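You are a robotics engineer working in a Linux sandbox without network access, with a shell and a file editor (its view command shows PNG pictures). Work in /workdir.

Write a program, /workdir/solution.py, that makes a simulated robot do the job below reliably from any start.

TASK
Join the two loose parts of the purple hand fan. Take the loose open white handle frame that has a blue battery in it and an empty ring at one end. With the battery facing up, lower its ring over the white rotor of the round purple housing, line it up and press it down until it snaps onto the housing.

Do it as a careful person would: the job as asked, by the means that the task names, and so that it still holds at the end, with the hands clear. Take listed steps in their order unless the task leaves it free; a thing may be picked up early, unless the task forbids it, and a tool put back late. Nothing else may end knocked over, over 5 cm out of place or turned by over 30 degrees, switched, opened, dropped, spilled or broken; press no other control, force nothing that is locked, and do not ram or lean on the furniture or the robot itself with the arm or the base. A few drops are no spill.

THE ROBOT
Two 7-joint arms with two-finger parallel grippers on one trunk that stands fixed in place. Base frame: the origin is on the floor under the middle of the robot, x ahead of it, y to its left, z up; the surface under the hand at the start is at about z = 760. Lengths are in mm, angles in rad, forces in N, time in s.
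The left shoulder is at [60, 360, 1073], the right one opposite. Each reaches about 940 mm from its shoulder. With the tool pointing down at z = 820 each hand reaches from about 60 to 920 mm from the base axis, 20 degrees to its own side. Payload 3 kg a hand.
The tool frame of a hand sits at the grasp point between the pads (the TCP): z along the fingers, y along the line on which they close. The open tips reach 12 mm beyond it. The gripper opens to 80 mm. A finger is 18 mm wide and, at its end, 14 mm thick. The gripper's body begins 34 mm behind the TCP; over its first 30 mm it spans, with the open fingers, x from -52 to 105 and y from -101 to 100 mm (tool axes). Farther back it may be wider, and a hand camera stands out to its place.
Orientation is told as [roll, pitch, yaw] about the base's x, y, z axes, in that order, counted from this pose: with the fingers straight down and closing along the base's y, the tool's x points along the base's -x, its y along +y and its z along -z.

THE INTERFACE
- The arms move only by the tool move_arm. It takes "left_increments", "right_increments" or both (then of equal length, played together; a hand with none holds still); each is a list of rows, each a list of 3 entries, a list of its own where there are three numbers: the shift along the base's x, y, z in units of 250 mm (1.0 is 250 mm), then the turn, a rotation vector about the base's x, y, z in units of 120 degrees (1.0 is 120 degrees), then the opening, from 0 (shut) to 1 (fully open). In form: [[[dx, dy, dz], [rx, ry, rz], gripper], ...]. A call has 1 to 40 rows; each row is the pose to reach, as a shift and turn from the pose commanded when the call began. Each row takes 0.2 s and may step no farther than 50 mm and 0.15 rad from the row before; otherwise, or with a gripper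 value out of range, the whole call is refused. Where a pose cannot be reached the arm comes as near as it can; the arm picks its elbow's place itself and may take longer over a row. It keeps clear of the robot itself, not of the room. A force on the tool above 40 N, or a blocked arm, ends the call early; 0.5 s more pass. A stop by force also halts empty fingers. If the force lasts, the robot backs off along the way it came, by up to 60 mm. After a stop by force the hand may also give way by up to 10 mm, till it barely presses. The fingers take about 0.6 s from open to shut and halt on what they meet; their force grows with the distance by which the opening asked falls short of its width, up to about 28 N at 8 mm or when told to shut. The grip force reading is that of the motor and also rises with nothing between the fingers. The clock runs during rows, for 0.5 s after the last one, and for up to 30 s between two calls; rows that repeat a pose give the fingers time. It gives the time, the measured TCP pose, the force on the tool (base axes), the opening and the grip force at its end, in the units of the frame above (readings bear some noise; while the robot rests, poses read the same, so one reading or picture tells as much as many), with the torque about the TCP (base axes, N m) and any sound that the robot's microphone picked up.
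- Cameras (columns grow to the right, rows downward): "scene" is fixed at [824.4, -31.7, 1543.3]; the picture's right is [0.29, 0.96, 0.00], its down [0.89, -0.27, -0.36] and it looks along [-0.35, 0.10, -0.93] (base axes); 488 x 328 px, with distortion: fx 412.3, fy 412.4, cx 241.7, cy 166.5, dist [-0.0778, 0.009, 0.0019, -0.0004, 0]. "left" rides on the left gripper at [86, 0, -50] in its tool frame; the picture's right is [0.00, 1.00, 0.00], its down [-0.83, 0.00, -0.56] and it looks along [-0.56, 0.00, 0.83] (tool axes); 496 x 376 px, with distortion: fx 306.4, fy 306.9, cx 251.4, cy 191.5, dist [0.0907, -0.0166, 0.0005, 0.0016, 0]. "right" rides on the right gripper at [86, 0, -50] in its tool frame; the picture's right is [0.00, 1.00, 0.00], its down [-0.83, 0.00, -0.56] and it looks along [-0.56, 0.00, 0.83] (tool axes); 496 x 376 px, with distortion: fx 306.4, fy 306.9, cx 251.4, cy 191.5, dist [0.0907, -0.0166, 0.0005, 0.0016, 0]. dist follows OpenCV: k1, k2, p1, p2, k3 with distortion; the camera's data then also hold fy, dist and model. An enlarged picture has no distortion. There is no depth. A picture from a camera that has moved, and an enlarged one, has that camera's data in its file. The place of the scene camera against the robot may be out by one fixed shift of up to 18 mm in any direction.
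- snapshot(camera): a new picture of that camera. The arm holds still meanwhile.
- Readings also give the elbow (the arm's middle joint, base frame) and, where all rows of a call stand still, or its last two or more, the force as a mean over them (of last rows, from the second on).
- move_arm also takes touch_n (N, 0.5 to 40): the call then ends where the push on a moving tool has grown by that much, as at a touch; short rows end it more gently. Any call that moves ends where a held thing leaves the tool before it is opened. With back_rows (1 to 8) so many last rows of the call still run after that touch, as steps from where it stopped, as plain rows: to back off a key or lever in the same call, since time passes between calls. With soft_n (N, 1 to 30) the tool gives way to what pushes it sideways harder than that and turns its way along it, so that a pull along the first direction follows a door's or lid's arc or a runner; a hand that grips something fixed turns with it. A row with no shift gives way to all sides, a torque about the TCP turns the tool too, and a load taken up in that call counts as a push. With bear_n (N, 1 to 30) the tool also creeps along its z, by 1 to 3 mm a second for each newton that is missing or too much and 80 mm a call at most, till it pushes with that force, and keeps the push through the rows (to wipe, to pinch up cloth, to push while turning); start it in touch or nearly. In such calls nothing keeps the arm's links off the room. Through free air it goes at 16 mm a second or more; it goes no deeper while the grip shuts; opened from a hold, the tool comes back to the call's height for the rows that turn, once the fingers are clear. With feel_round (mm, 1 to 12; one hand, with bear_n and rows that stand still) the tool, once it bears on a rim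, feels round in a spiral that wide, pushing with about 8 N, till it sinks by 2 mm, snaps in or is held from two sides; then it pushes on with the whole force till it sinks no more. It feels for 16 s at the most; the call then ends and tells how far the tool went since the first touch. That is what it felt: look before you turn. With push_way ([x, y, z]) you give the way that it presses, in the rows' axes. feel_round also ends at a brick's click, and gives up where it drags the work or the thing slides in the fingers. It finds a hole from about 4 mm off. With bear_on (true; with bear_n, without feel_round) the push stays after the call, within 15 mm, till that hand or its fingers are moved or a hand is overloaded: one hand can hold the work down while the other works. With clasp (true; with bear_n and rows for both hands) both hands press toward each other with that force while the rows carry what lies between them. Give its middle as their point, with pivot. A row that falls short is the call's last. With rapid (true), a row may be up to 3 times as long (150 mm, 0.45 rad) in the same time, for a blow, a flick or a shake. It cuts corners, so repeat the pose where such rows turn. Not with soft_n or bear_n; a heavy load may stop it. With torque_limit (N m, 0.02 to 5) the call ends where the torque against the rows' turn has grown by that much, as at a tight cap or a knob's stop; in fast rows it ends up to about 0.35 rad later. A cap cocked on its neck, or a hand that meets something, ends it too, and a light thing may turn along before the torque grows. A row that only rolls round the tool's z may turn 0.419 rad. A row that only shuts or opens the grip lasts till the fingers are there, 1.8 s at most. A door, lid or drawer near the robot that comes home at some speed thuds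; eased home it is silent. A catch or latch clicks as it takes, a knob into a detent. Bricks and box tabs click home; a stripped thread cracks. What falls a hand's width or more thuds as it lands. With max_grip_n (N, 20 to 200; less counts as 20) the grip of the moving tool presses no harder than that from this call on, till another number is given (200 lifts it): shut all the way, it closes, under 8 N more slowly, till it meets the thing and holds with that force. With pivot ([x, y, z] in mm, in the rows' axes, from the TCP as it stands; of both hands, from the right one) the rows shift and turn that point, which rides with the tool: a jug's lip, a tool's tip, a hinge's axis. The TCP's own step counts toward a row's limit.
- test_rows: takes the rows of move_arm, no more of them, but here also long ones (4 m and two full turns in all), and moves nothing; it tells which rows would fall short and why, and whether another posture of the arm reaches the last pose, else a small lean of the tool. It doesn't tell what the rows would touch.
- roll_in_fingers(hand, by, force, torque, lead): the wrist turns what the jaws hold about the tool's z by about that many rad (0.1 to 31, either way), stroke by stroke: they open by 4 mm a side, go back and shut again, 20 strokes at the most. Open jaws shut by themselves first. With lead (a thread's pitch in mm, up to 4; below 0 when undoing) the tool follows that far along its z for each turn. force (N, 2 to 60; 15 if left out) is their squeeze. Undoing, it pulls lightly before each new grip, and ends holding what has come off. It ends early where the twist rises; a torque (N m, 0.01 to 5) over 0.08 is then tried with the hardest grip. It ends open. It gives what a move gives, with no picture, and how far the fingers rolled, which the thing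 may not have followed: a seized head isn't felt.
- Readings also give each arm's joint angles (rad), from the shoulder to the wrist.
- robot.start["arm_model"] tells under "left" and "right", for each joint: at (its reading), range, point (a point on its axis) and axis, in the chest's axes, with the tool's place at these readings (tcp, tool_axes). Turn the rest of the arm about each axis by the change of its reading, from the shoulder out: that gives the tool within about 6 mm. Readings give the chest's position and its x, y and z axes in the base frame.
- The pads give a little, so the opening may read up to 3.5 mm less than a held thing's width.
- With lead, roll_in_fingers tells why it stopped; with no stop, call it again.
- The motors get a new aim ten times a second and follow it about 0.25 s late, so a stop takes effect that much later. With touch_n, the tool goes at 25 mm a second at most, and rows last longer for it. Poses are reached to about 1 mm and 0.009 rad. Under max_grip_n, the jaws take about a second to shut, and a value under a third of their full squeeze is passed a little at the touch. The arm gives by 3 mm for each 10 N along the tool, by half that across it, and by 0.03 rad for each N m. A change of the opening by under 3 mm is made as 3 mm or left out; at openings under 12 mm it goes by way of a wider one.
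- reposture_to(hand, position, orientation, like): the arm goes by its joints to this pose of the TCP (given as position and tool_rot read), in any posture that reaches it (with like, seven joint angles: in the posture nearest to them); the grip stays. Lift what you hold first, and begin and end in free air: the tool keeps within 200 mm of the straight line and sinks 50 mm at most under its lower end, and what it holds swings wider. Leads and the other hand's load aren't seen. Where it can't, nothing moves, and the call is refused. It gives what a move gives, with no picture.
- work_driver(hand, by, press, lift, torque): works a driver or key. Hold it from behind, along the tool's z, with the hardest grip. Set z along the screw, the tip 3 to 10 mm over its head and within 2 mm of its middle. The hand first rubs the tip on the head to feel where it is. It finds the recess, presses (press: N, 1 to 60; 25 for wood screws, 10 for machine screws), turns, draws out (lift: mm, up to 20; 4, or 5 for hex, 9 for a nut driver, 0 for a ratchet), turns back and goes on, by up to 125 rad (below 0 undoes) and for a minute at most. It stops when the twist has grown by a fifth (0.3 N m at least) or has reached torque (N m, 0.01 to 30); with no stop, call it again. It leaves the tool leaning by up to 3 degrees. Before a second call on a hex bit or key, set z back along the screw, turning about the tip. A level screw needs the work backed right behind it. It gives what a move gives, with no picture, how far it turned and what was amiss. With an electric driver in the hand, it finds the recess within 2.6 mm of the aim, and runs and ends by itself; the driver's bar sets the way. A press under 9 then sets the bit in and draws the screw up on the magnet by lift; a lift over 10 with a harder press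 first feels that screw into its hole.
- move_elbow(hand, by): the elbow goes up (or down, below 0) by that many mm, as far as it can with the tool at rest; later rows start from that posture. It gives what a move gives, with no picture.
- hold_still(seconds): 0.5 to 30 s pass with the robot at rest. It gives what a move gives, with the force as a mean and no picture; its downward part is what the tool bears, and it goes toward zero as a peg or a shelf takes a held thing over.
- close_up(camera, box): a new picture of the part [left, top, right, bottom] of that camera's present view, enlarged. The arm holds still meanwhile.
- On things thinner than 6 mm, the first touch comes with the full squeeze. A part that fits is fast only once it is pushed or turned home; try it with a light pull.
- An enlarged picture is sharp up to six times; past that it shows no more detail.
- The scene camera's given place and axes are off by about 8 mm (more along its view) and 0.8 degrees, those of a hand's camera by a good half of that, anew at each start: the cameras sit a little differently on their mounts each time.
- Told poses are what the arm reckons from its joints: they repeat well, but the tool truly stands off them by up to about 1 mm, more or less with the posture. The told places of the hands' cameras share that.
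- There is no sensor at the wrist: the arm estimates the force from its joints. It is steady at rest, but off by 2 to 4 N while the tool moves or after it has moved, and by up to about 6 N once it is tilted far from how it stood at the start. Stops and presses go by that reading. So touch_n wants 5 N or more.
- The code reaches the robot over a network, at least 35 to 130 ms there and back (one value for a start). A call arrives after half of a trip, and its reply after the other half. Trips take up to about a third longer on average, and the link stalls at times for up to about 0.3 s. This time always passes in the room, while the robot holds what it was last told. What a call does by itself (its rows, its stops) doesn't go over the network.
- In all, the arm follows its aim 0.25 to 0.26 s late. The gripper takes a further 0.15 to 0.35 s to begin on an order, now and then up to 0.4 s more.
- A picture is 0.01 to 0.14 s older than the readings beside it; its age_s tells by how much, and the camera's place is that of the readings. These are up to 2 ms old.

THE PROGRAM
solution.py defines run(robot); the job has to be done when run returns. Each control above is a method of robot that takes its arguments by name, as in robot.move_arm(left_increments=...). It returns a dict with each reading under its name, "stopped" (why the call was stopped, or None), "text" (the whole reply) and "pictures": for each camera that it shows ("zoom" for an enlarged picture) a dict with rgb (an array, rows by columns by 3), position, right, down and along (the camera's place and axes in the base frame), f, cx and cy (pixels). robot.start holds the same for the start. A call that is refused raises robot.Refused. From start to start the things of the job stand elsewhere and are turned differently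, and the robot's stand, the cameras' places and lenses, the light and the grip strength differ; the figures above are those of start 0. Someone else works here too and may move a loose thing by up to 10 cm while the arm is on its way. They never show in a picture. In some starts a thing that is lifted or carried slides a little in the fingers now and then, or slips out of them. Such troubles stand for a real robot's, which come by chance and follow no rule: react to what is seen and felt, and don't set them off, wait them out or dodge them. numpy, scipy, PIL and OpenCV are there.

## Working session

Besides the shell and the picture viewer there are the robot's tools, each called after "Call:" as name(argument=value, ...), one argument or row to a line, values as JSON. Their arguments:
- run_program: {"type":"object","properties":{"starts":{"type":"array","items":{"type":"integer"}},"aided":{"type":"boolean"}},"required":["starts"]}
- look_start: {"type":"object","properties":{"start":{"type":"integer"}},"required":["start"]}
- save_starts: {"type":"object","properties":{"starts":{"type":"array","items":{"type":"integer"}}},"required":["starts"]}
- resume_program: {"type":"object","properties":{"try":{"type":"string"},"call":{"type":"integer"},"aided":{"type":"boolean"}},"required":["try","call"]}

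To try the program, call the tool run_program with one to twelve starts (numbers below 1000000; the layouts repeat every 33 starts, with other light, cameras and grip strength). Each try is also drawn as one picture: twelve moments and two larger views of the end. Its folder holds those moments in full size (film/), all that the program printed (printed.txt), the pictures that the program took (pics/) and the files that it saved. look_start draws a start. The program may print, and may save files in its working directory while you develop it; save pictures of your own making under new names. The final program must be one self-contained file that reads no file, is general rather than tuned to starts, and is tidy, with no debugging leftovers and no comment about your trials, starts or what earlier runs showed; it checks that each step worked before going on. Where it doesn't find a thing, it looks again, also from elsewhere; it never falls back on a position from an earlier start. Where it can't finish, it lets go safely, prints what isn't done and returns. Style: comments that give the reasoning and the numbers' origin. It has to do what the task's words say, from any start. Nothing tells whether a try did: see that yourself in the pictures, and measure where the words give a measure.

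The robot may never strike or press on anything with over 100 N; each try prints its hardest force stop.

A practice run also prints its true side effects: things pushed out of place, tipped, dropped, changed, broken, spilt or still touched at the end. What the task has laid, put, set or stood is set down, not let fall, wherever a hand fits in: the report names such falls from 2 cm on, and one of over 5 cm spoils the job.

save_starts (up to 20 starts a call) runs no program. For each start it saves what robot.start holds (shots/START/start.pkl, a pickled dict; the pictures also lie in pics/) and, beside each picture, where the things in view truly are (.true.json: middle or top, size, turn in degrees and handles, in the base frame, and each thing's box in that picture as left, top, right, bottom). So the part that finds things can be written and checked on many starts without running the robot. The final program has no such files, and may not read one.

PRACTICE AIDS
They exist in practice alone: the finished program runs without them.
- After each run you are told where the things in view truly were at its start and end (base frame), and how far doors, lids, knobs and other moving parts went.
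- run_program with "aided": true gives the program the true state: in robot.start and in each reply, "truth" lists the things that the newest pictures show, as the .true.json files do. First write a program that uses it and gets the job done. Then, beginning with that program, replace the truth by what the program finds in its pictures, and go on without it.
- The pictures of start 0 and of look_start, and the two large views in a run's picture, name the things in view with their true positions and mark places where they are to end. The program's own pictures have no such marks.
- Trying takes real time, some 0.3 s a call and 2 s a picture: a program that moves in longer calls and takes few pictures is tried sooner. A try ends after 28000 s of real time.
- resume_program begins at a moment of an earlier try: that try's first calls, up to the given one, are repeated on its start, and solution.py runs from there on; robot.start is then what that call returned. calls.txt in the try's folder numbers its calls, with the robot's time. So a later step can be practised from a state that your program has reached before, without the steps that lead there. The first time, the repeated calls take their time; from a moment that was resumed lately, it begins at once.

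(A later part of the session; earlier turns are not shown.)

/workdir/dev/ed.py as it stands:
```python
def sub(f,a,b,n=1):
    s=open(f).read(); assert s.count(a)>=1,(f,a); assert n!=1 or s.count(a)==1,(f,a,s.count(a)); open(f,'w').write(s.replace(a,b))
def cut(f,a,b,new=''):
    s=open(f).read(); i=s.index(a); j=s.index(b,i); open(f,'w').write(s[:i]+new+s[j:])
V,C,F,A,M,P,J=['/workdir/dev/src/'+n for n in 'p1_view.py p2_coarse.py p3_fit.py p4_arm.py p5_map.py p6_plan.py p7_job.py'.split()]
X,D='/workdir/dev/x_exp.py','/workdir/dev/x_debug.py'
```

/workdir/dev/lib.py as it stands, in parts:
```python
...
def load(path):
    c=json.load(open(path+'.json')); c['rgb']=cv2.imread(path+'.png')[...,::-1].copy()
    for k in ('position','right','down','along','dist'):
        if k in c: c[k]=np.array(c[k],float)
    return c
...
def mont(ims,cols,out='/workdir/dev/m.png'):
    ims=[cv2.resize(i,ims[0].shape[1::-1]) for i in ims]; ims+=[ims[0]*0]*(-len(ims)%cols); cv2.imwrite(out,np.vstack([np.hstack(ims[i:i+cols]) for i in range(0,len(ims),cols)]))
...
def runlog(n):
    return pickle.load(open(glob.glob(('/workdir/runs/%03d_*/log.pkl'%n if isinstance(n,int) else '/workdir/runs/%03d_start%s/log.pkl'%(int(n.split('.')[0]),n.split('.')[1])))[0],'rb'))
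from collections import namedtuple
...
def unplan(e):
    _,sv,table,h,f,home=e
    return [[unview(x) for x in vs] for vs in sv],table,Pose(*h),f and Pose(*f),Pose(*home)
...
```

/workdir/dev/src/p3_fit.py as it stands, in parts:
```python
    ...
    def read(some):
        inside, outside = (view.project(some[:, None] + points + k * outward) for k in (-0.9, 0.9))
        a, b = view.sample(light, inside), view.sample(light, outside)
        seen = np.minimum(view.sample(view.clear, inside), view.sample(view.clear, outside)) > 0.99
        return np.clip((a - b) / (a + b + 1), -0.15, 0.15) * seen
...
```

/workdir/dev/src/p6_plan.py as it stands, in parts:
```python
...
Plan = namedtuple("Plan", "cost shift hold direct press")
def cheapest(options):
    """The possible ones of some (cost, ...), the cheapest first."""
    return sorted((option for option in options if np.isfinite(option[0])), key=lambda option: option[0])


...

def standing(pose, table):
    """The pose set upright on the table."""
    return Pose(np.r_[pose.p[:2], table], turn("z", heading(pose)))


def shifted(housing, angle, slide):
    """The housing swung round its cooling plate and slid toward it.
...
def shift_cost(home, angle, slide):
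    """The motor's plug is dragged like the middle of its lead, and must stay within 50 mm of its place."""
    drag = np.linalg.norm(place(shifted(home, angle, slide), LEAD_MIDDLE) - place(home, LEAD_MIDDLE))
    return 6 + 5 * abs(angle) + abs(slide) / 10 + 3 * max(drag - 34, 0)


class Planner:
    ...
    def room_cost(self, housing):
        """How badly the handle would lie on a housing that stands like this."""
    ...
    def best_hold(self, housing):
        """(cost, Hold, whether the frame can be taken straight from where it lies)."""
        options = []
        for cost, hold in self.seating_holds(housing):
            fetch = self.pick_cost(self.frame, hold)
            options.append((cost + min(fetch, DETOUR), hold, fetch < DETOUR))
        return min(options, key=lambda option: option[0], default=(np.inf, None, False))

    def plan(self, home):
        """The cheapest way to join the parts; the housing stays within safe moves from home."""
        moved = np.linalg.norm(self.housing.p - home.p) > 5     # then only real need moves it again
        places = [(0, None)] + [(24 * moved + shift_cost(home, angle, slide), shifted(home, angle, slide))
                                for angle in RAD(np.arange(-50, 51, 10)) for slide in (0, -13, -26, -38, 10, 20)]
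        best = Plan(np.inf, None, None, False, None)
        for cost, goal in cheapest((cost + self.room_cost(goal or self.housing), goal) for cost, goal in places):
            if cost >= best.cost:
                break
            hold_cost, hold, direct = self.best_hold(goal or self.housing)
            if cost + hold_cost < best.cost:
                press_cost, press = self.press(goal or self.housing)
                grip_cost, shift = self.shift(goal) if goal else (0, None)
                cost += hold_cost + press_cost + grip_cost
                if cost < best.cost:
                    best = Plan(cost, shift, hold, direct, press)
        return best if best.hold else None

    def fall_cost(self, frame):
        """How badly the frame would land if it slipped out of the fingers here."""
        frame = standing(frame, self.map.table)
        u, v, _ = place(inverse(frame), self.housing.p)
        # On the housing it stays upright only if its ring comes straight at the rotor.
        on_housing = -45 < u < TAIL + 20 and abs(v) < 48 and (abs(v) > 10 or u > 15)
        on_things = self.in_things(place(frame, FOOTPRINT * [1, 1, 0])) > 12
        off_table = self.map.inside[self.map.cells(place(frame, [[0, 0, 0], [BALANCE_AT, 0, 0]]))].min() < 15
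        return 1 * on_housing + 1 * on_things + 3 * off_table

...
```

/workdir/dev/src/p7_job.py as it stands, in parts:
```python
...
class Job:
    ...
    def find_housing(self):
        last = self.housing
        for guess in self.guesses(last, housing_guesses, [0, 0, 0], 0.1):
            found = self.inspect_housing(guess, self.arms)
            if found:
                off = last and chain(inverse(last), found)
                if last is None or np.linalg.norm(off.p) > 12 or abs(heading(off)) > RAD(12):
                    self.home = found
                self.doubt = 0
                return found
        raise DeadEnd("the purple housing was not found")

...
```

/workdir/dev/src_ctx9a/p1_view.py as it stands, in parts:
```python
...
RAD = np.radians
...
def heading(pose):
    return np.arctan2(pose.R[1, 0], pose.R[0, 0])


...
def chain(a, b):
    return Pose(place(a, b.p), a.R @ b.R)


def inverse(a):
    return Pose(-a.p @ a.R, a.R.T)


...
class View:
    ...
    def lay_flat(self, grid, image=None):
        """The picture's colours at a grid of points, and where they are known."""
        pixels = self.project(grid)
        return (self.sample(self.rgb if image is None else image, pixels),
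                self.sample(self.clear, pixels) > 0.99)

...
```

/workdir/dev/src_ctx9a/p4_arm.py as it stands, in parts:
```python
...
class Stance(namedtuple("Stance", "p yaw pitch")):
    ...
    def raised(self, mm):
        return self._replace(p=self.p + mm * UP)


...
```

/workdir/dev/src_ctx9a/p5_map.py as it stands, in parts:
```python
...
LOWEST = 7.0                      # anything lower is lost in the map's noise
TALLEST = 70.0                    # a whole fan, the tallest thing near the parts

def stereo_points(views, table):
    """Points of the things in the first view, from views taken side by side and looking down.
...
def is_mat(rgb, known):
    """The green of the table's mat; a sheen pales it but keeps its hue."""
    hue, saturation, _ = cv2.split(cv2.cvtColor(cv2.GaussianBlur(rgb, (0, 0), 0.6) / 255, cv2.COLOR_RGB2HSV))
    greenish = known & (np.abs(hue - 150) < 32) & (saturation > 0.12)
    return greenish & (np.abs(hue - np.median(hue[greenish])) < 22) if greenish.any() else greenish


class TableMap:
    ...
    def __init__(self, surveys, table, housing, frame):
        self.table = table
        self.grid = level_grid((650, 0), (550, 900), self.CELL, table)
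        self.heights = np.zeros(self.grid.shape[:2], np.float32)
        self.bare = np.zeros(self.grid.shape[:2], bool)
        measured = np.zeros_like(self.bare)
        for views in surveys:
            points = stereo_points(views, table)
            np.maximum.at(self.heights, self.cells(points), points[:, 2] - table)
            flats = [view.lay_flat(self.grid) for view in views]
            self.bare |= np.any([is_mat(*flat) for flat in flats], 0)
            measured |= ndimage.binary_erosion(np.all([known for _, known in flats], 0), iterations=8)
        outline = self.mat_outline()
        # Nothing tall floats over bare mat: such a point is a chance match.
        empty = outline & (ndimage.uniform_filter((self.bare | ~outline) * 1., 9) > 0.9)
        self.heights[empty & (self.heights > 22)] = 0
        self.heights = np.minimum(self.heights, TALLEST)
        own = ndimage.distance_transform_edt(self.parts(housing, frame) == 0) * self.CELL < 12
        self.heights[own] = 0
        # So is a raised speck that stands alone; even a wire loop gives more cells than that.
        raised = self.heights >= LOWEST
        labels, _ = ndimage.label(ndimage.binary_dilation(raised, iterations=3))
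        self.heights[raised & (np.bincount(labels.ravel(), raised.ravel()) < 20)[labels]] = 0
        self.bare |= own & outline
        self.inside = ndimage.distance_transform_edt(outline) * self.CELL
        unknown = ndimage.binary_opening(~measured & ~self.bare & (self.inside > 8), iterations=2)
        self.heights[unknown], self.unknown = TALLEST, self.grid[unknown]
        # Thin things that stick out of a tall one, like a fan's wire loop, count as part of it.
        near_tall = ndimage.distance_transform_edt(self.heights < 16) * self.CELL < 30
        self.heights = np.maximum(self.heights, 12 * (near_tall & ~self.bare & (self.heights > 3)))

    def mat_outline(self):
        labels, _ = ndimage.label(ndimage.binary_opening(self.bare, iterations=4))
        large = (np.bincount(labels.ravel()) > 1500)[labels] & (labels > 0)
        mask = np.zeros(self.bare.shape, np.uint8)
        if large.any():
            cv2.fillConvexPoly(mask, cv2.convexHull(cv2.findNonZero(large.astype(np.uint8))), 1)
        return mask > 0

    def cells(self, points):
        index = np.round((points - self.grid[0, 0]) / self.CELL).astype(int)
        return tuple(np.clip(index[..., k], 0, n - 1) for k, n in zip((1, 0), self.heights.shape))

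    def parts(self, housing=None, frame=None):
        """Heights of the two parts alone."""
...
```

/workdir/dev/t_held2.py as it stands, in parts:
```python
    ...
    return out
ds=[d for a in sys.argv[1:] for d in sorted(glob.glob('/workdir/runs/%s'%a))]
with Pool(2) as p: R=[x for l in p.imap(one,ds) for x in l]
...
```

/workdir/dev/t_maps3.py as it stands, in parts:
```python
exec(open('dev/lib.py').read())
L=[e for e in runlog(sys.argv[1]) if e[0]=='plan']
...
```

View /workdir/dev/m.png

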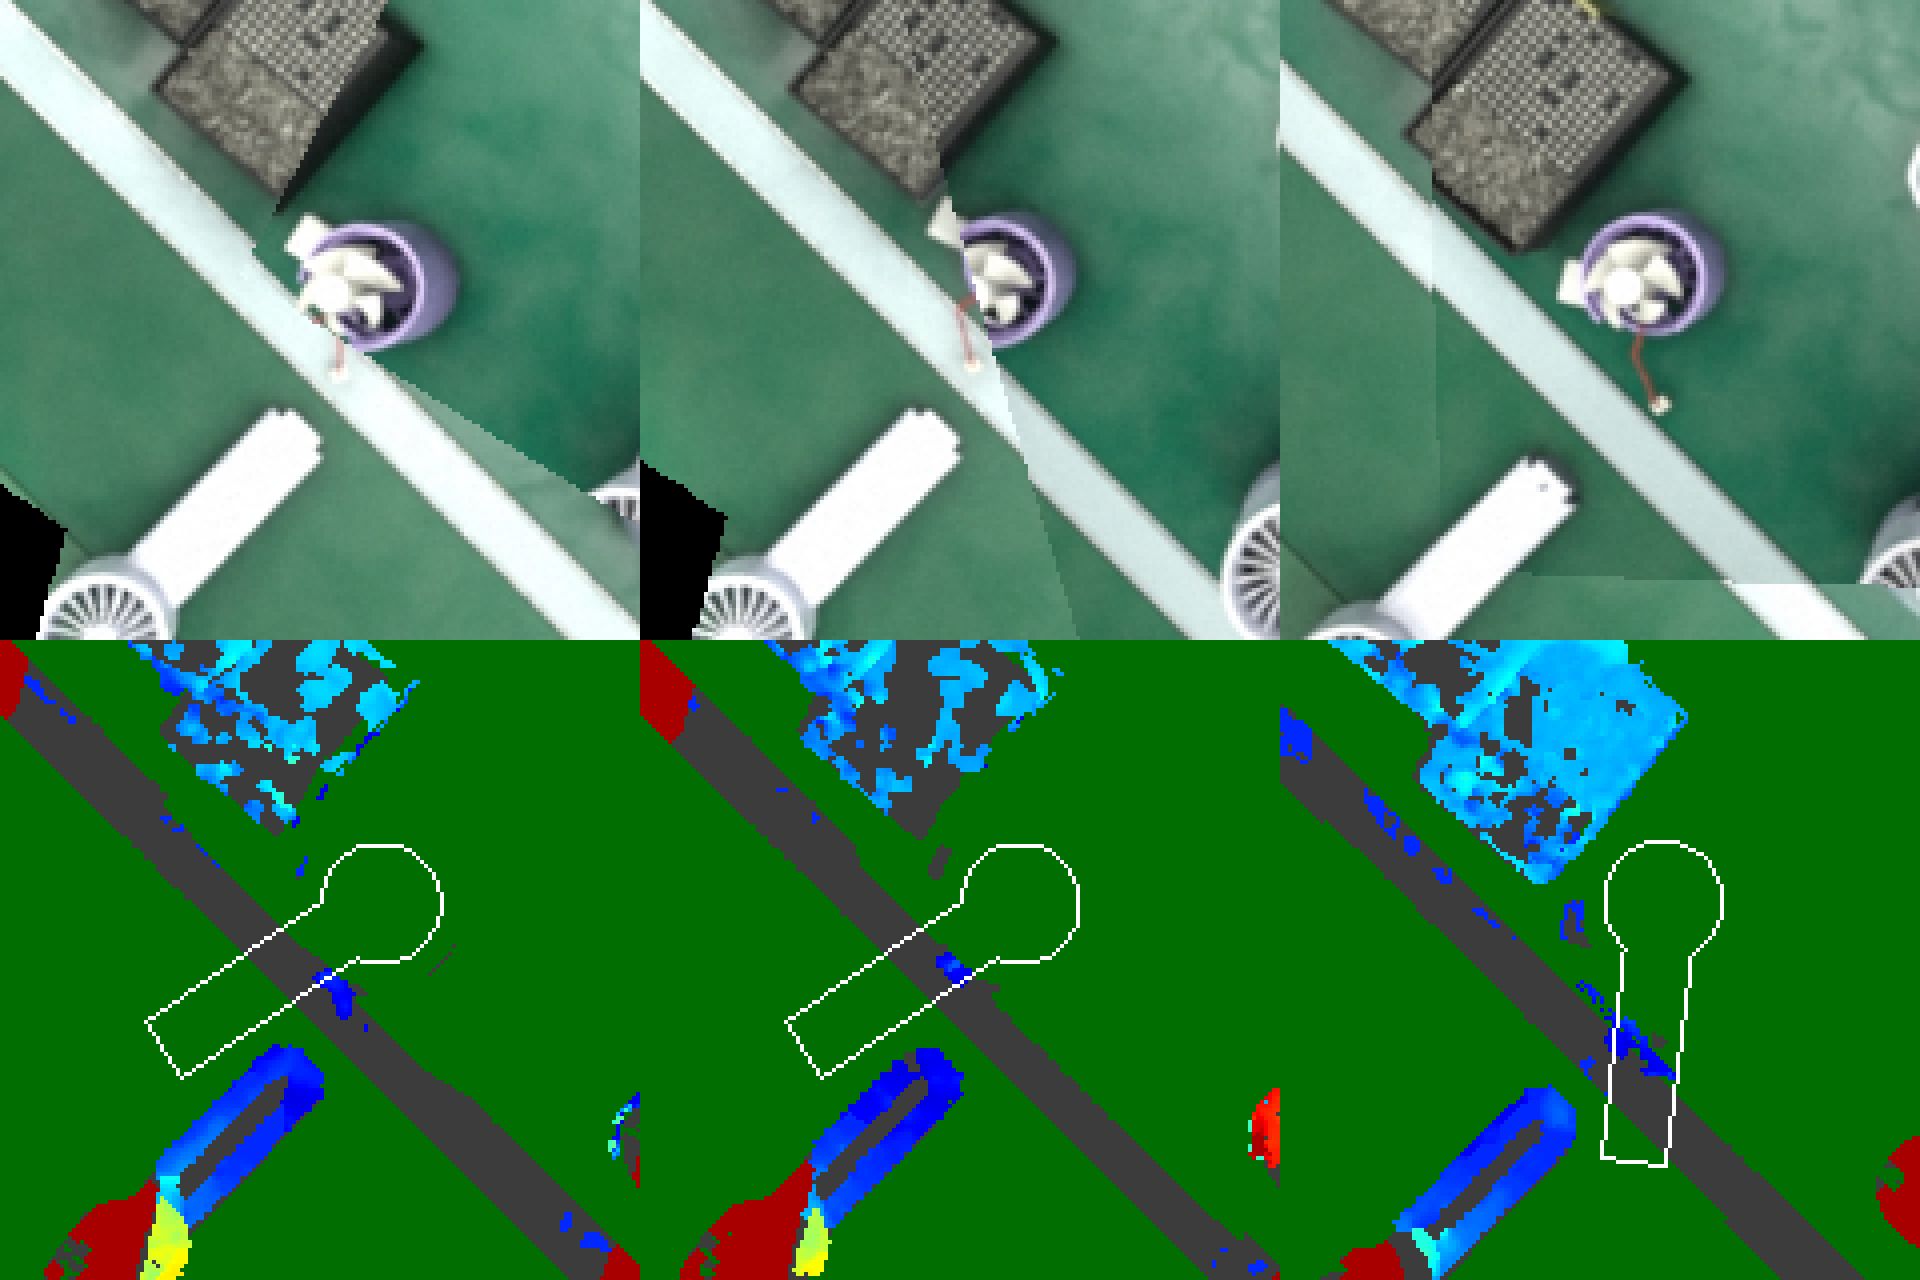

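```bash
cd /workdir; cp dev/src/p5_map.py /tmp/p5_old.py; cat > /tmp/e3.py <<'P'
exec(open('dev/ed.py').read())
sub(M,'''        self.heights[raised & (np.bincount(labels.ravel(), raised.ravel()) < 20)[labels]] = 0
''','''        size = np.bincount(labels.ravel(), raised.ravel())[labels]
        self.heights[raised & (size < 20)] = 0
''')
sub(M,'''        self.heights = np.maximum(self.heights, 12 * (near_tall & ~self.bare & (self.heights > 3)))
''','''        self.heights = np.maximum(self.heights, 12 * (near_tall & ~self.bare & (self.heights > 3)))
        # What is low, under 5 square cm and by itself is the motor's plug, which fits under the handle.
        self.heights[~near_tall & (size < 125)] = 0
''')
cut(P,'''    def plan(self, home):''','''    def fall_cost''','''    def plan(self, home):
        """The cheapest way to join the parts; the housing stays within safe moves from home."""
        moved = not close_to(self.housing, home, 5)       # then only real need moves it again
        places = [(0, self.housing)]
        for angle in RAD(np.arange(-50, 51, 10)):
            for slide in (0, -13, -26, -38, 10, 20):
                goal = shifted(home, angle, slide)
                stays = close_to(goal, self.housing, 2.5)     # no shift is more exact than that
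                places.append((1 if stays else 24 * moved + shift_cost(home, angle, slide), goal))
        best = Plan(np.inf, None, None, False, None)
        for cost, goal in cheapest((cost + self.room_cost(goal), goal) for cost, goal in places):
            if cost >= best.cost:
                break
            hold_cost, hold, direct = self.best_hold(goal)
            if cost + hold_cost < best.cost:
                press_cost, press = self.press(goal)
                grip_cost, shift = (0, None) if close_to(goal, self.housing, 2.5) else self.shift(goal)
                cost += hold_cost + press_cost + grip_cost
                if cost < best.cost:
                    best = Plan(cost, shift, hold, direct, press)
        return best if best.hold else None

''')
sub(P,'''def standing(pose, table):''','''def close_to(a, b, within):
    """Whether two standing poses differ by less than so many mm and so many degrees."""
    off = chain(inverse(a), b)
    return np.linalg.norm(off.p) < within and abs(heading(off)) < RAD(within)


def standing(pose, table):''')
sub(J,'''                off = last and chain(inverse(last), found)
                if last is None or np.linalg.norm(off.p) > 12 or abs(heading(off)) > RAD(12):
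''','''                if last is None or not close_to(last, found, 12):
''')
P
python /tmp/e3.py; cat > dev/t_mapdiff.py <<'P'
exec(open('dev/lib.py').read())
New=TableMap
exec(open('/tmp/p5_old.py').read()); Old=TableMap
from multiprocessing import Pool
def one(d):
    if not os.path.exists(d+'/log.pkl'): return None
    E=[e for e in pickle.load(open(d+'/log.pkl','rb')) if e[0]=='plan']
    if not E: return None
    sv,table,h,f,home=unplan(E[0]); A=Old(sv,table,h,f); B=New(sv,table,h,f)
    rgb=np.zeros(A.grid.shape,'f4')
    for s in sv[::-1]:
        a,k=s[0].lay_flat(A.grid); rgb[k]=a[k]
    rgb=rgb[...,::-1].astype('u1').copy()
    rgb[(B.heights>=7)&(B.heights<70)]=(rgb[(B.heights>=7)&(B.heights<70)]*0.5+np.array([127,40,0])).astype('u1')
    rgb[(A.heights>=7)&(B.heights<7)]=(0,0,255)
    r0,c0=A.cells(np.array([480,-520,0.])); r1,c1=A.cells(np.array([1060,260,0.]))
    im=np.ascontiguousarray(rgb[r0:r1,c0:c1].transpose(1,0,2)); cv2.putText(im,os.path.basename(d),(3,12),0,.45,(0,255,255),1)
    return im
ds=[d for a in sys.argv[1:] for d in sorted(glob.glob('/workdir/runs/%s'%a))]
with Pool(2) as p: ims=[i for i in p.imap(one,ds) if i is not None]
mont(ims,5)
P
OMP_NUM_THREADS=1 python dev/t_mapdiff.py '035*' '033*'
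```

```text
(no output)
```

View /workdir/dev/m.png

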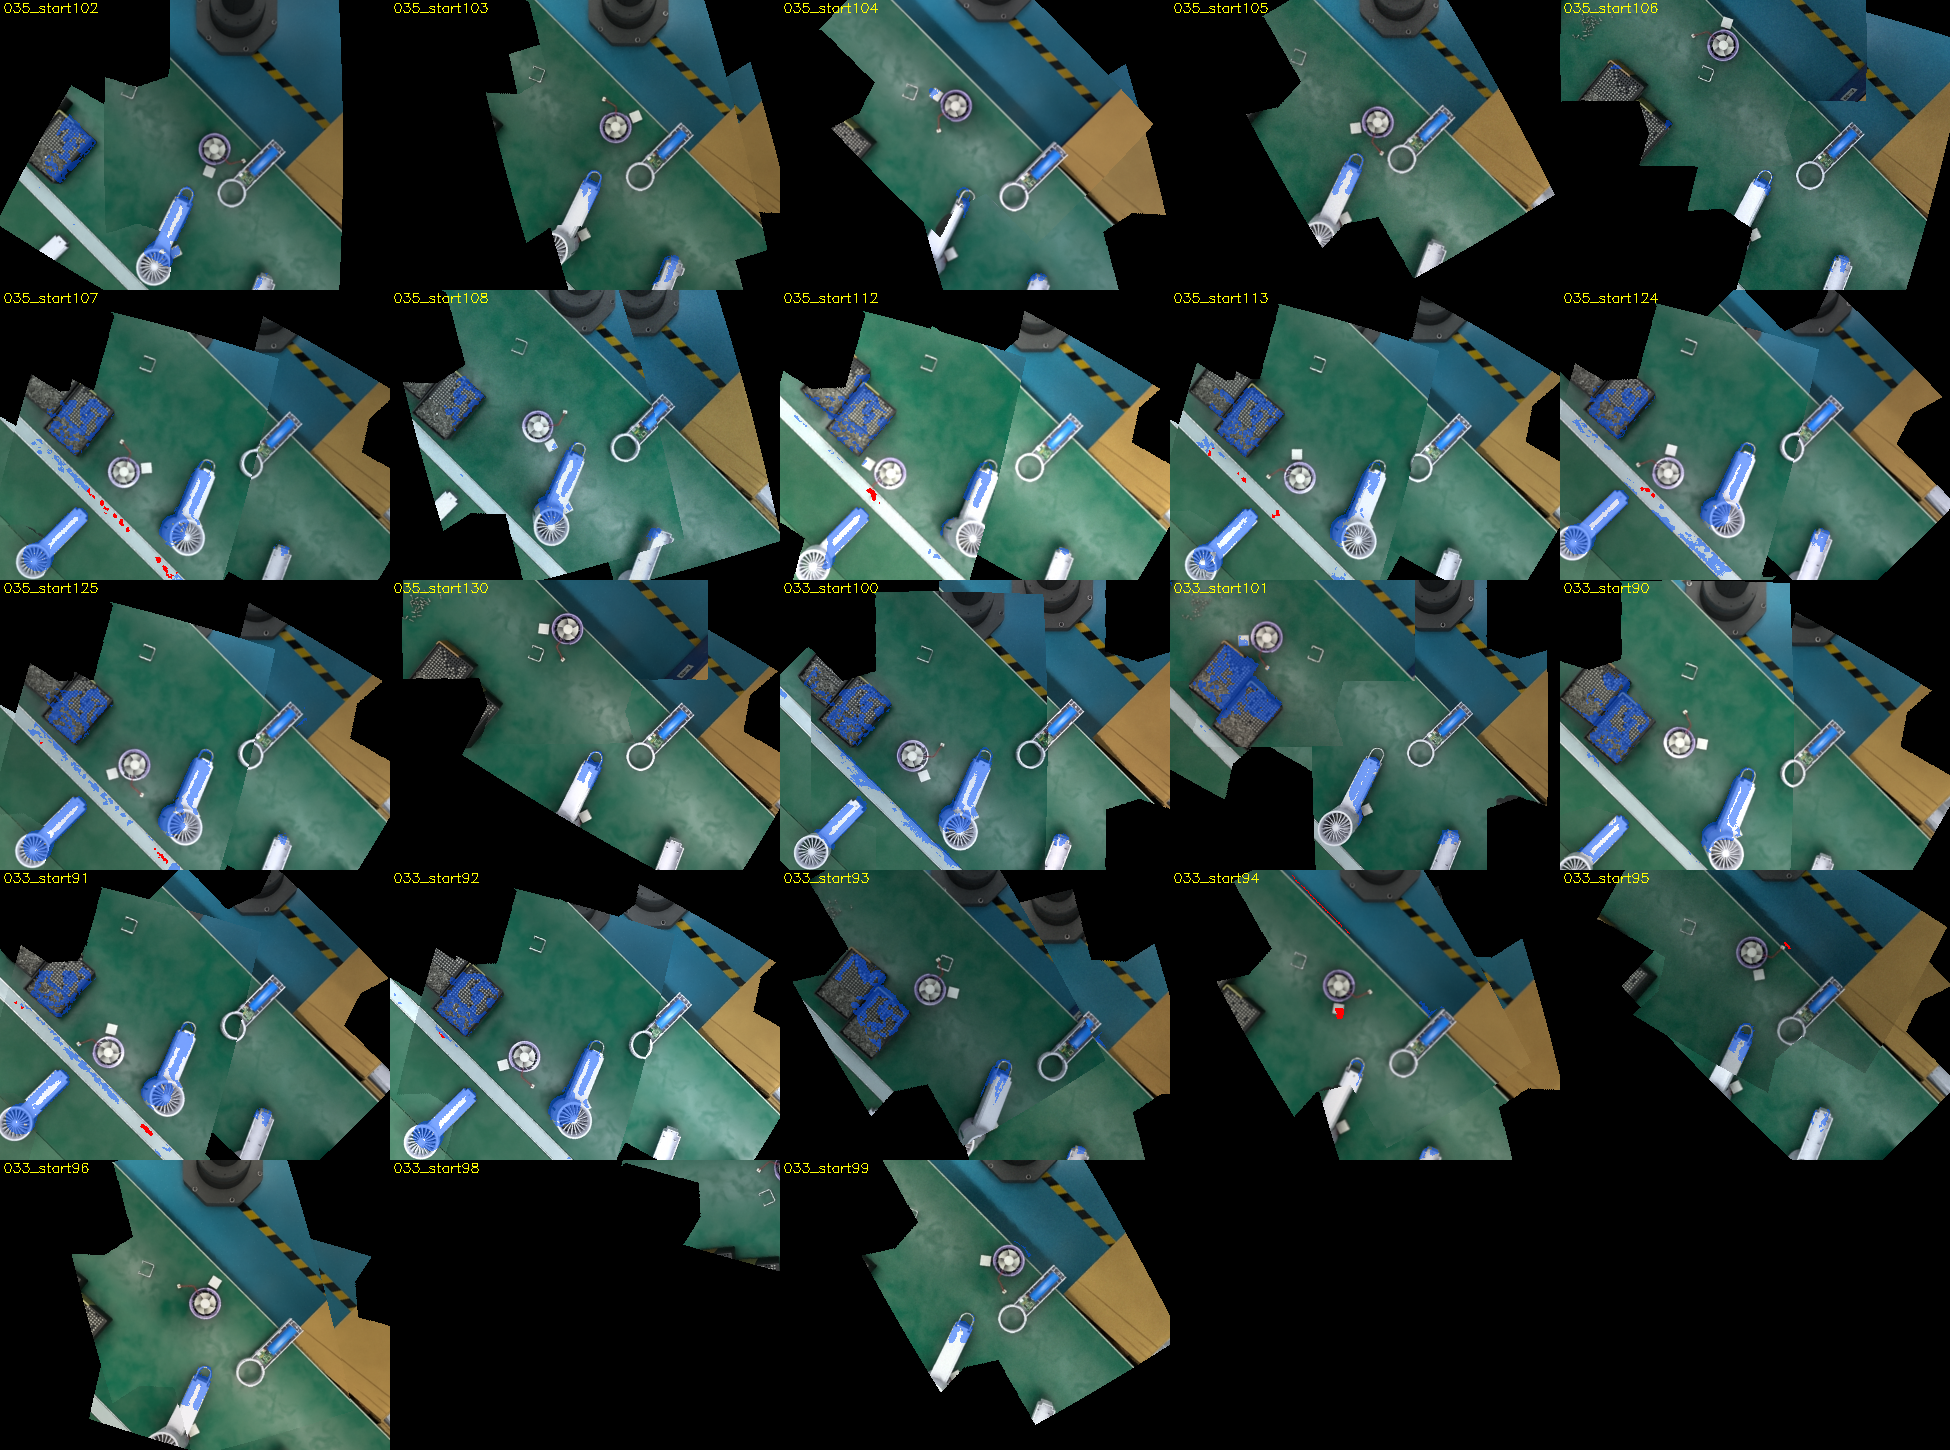

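```bash
cd /workdir; cat > /tmp/e4.py <<'P'
exec(open('dev/ed.py').read())
cut(M,'''        measured = np.zeros_like(self.bare)''','''    def mat_outline''','''        seen, measured = np.zeros_like(self.bare), np.zeros_like(self.bare)
        for views in surveys:
            points = stereo_points(views, table)
            np.maximum.at(self.heights, self.cells(points), np.minimum(points[:, 2] - table, TALLEST))
            flats = [view.lay_flat(self.grid) for view in views]
            self.bare |= np.any([is_mat(*flat) for flat in flats], 0)
            seen |= flats[0][1]
            measured |= ndimage.binary_erosion(np.all([known for _, known in flats], 0), iterations=8)
        outline = self.mat_outline()
        self.inside = ndimage.distance_transform_edt(outline) * self.CELL
        # Nothing tall floats over bare mat: such a point is a chance match.
        empty = outline & (ndimage.uniform_filter((self.bare | ~outline) * 1., 9) > 0.9)
        self.heights[empty & (self.heights > 22)] = 0
        # A flat rail is let into the table; its shiny edges seem higher than they are.
        self.heights[self.long_strips(seen & outline & ~self.bare) & (self.heights < LOW)] = 0
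        own = ndimage.distance_transform_edt(self.parts(housing, frame) == 0) * self.CELL < 12
        self.heights[own] = 0
        self.bare |= own & outline
        # A speck that stands alone is a chance match too; even a wire loop gives more cells than that.
        raised = self.heights >= LOWEST
        labels, _ = ndimage.label(ndimage.binary_dilation(raised, iterations=3))
        size = np.bincount(labels.ravel(), raised.ravel())[labels]
        self.heights[raised & (size < 20)] = 0
        unknown = ndimage.binary_opening(~measured & ~self.bare & (self.inside > 8), iterations=2)
        self.heights[unknown], self.unknown = TALLEST, self.grid[unknown]
        # Thin things that stick out of a tall one, like a fan's wire loop, count as part of it.
        near_tall = ndimage.distance_transform_edt(self.heights < LOW) * self.CELL < 30
        self.heights = np.maximum(self.heights, 12 * (near_tall & ~self.bare & (self.heights > 3)))
        # What is low, under 5 square cm and by itself is the motor's plug, which fits under the handle.
        self.heights[~near_tall & (size < 125)] = 0

    def long_strips(self, mask):
        """Where the mask runs straight for 300 mm, half as long again as a whole fan."""
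        strips = np.zeros(mask.shape, np.uint8)
        length = int(300 / self.CELL)
        lines = cv2.HoughLinesP(mask.astype(np.uint8), 1, RAD(0.5), length, minLineLength=length, maxLineGap=2)
        for x0, y0, x1, y1 in [] if lines is None else lines.reshape(-1, 4).tolist():
            cv2.line(strips, (x0, y0), (x1, y1), 1, 7)
        return strips > 0

''')
sub(M,'''TALLEST = 70.0 ''','''LOW = 16.0                        # the outline of a lying fan's rounded handle seems about so high
TALLEST = 70.0 ''')
P
python /tmp/e4.py; OMP_NUM_THREADS=1 python dev/t_mapdiff.py '035*' '033*'
```

```text
(no output)
```

View /workdir/dev/m.png

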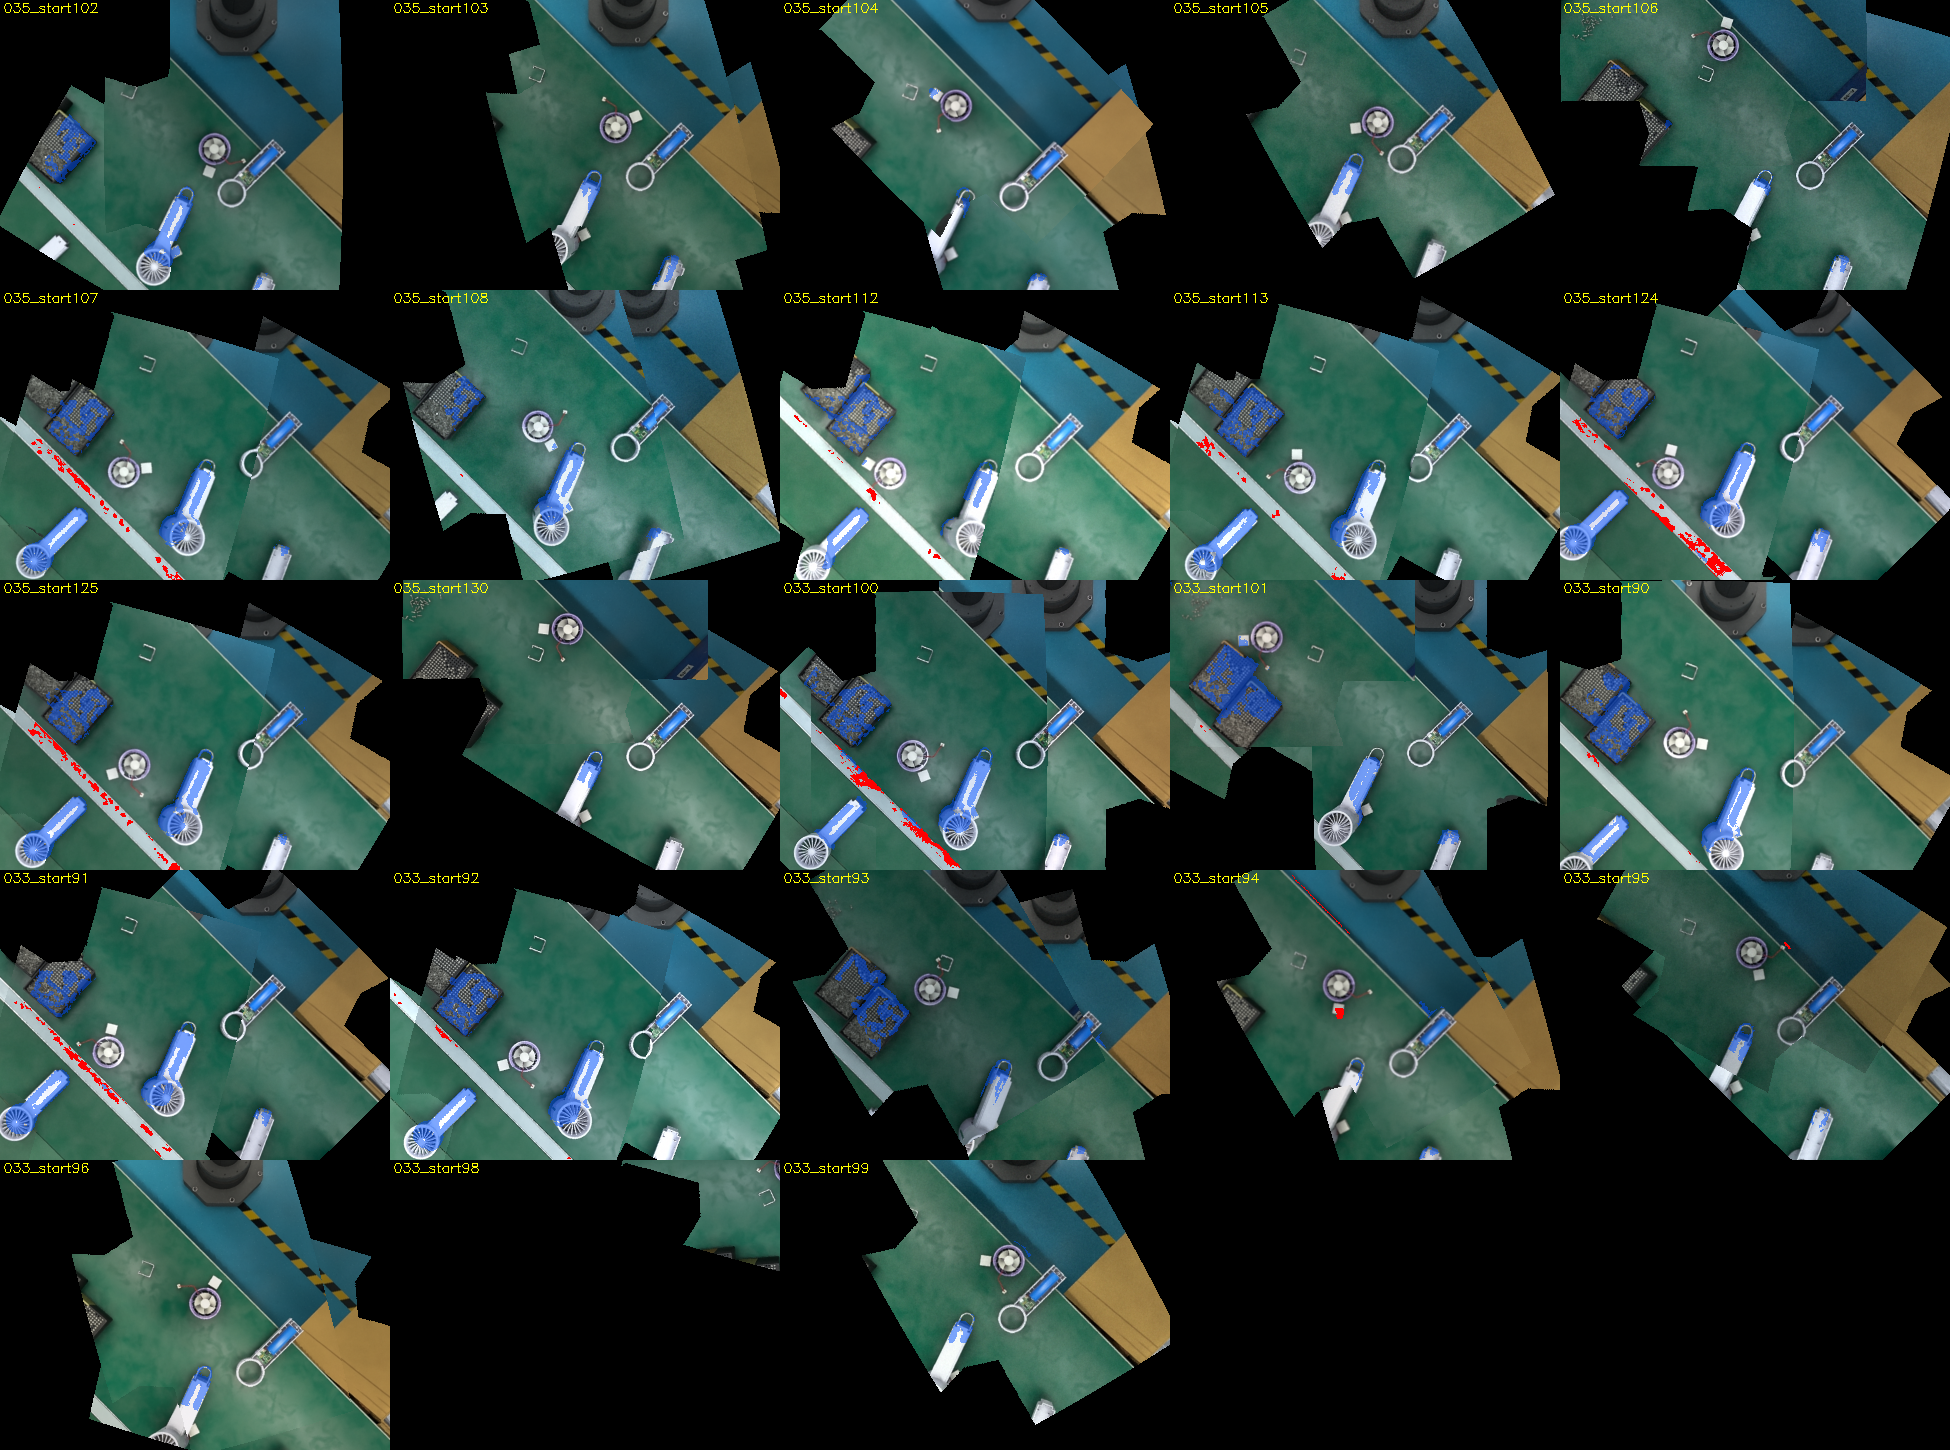

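```bash
cd /workdir; sed -i "s|^ds=\[d for a in sys.argv\[1:\] for d in sorted(glob.glob('/workdir/runs/%s'%a))\]|ds=[d for a in sys.argv[1:] for d in sorted(glob.glob('/workdir/runs/%s'%a)) if os.path.exists(d+'/log.pkl')]|; s/Pool(4)/Pool(2)/" dev/t_plans_all.py; OMP_NUM_THREADS=1 timeout 570 python dev/t_plans_all.py '035*' '033*' '032*'
```

```text
035_start102(L3) #0 relay(l7@124,181mm,0deg) join(r-13,c6,room0) 4s
035_start102(L3) #2 join(r-13,c6,room0) 0s
035_start103(L4) #0 shift(r0,10mm,20deg,drag12,c10) join(l7,c2,room0) 1s
035_start104(L5) #0 relay(l14@98,57mm,0deg) join(r0,c1,room0) 4s
035_start105(L6) #0 shift(r0,13mm,10deg,drag19,c8) join(r0,c0,room0) 1s
035_start106(L7) #0 relay(l0@84,39mm,75deg) join(r0,c2,room0) 3s
035_start107(L8) #0 relay(l0@84,67mm,90deg) join(r0,c1,room0) 6s
035_start108(L9) #0 join(r0,c0,room0) 0s
035_start112(L13) #0 shift(r10,10mm,0deg,drag10,c28) relay(l7@84,141mm,0deg) join(r-13,c8,room0) 7s
035_start112(L13) #3 join(r-13,c8,room0) 0s
035_start112(L13) #8 join(r-13,c6,room12) 0s
035_start112(L13) #10 join(r-17,c13,room0) 0s
035_start113(L14) #0 shift(r10,20mm,30deg,drag8,c26) relay(l0@98,37mm,75deg) join(r0,c2,room0) 5s
035_start124(L25) #0 shift(r0,20mm,30deg,drag8,c11) join(r0,c0,room0) 3s
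035_start125(L26) #0 shift(r10,13mm,10deg,drag19,c35) relay(l7@84,141mm,0deg) join(r-17,c13,room0) 7s
035_start130(L31) #0 relay(l0@84,39mm,75deg) join(r0,c0,room0) 4s
033_start100(L1) #0 shift(r0,15mm,20deg,drag25,c21) relay(l0@84,39mm,75deg) join(r0,c0,room0) 5s
033_start101(L2) #0 shift(r0,19mm,40deg,drag36,c40) relay(l0@84,65mm,90deg) join(r0,c12,room12) 3s
033_start90(L24) #0 relay(l14@98,148mm,0deg) join(r0,c0,room0) 8s
033_start91(L25) #0 shift(r0,10mm,20deg,drag12,c10) join(r0,c1,room0) 2s
033_start91(L25) #1 shift(r0,20mm,30deg,drag8,c11) join(r0,c0,room0) 3s
033_start92(L26) #0 shift(r10,13mm,10deg,drag19,c35) relay(l7@84,141mm,0deg) join(r-17,c13,room0) 7s
033_start92(L26) #2 shift(r10,13mm,10deg,drag19,c23) join(r-17,c13,room0) 3s
033_start92(L26) #3 shift(r10,13mm,10deg,drag19,c23) join(r-17,c13,room0) 3s
033_start92(L26) #4 shift(r10,13mm,10deg,drag19,c23) join(r-17,c13,room0) 3s
033_start92(L26) #6 join(r-17,c13,room0) 0s
033_start92(L26) #7 join(r-17,c13,room0) 0s
033_start92(L26) #8 join(r-17,c13,room0) 0s
033_start92(L26) #9 join(r-17,c13,room0) 0s
033_start92(L26) #10 join(r-17,c13,room0) 0s
033_start92(L26) #11 join(r-17,c13,room0) 0s
033_start93(L27) #0 join(l20,c5,room0) 0s
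033_start94(L28) #0 relay(l20@84,93mm,15deg) join(r0,c0,room0) 5s
033_start95(L29) #0 shift(l0,10mm,-20deg,drag12,c8) join(r0,c0,room0) 1s
033_start96(L30) #0 relay(l14@112,256mm,0deg) join(r0,c0,room0) 5s
033_start96(L30) #1 relay(l7@124,189mm,0deg) join(r0,c0,room0) 5s
033_start96(L30) #3 join(r0,c0,room0) 0s
033_start98(L32) #0 join(l-13,c6,room0) 0s
033_start99(L0) #0 shift(l0,14mm,-30deg,drag17,c9) relay(r0@84,206mm,60deg) join(r0,c0,room0) 3s
033_start99(L0) #2 relay(l0@98,21mm,0deg) join(r0,c2,room0) 2s
032_start78(L12) #0 shift(r18,20mm,0deg,drag20,c29) relay(l7@84,161mm,0deg) join(r0,c4,room0) 15s
032_start78(L12) #2 shift(r18,20mm,-0deg,drag20,c17) join(r0,c4,room0) 13s
032_start78(L12) #3 shift(r18,20mm,-0deg,drag20,c17) join(r0,c4,room0) 12s
032_start79(L13) #0 shift(r10,19mm,-40deg,drag23,c31) relay(l0@84,39mm,75deg) join(r0,c5,room0) 7s
032_start80(L14) #0 shift(r10,20mm,30deg,drag8,c26) relay(l0@84,67mm,90deg) join(r0,c2,room0) 9s
032_start80(L14) #1 shift(r10,20mm,30deg,drag8,c26) relay(l0@84,67mm,90deg) join(r0,c2,room0) 6s
032_start81(L15) #0 shift(l0,5mm,-10deg,drag6,c7) join(r0,c0,room0) 1s
032_start82(L16) #0 shift(r10,12mm,-10deg,drag16,c21) relay(l7@84,54mm,60deg) join(r0,c0,room0) 7s
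032_start83(L17) #0 join(r7,c2,room0) 0s
032_start84(L18) #0 shift(r0,14mm,30deg,drag17,c11) join(l7,c3,room0) 2s
032_start85(L19) #0 shift(r0,12mm,-10deg,drag16,c15) join(l20,c7,room0) 2s
032_start86(L20) #0 join(l-17,c9,room0) 1s
032_start86(L20) #1 join(l-7,c1,room0) 0s
032_start87(L21) #0 relay(l0@98,50mm,75deg) join(r0,c0,room0) 5s
032_start88(L22) #0 join(r-7,c2,room0) 0s
032_start88(L22) #1 join(r-7,c1,room0) 0s
032_start89(L23) #0 join(r0,c0,room0) 0s
```

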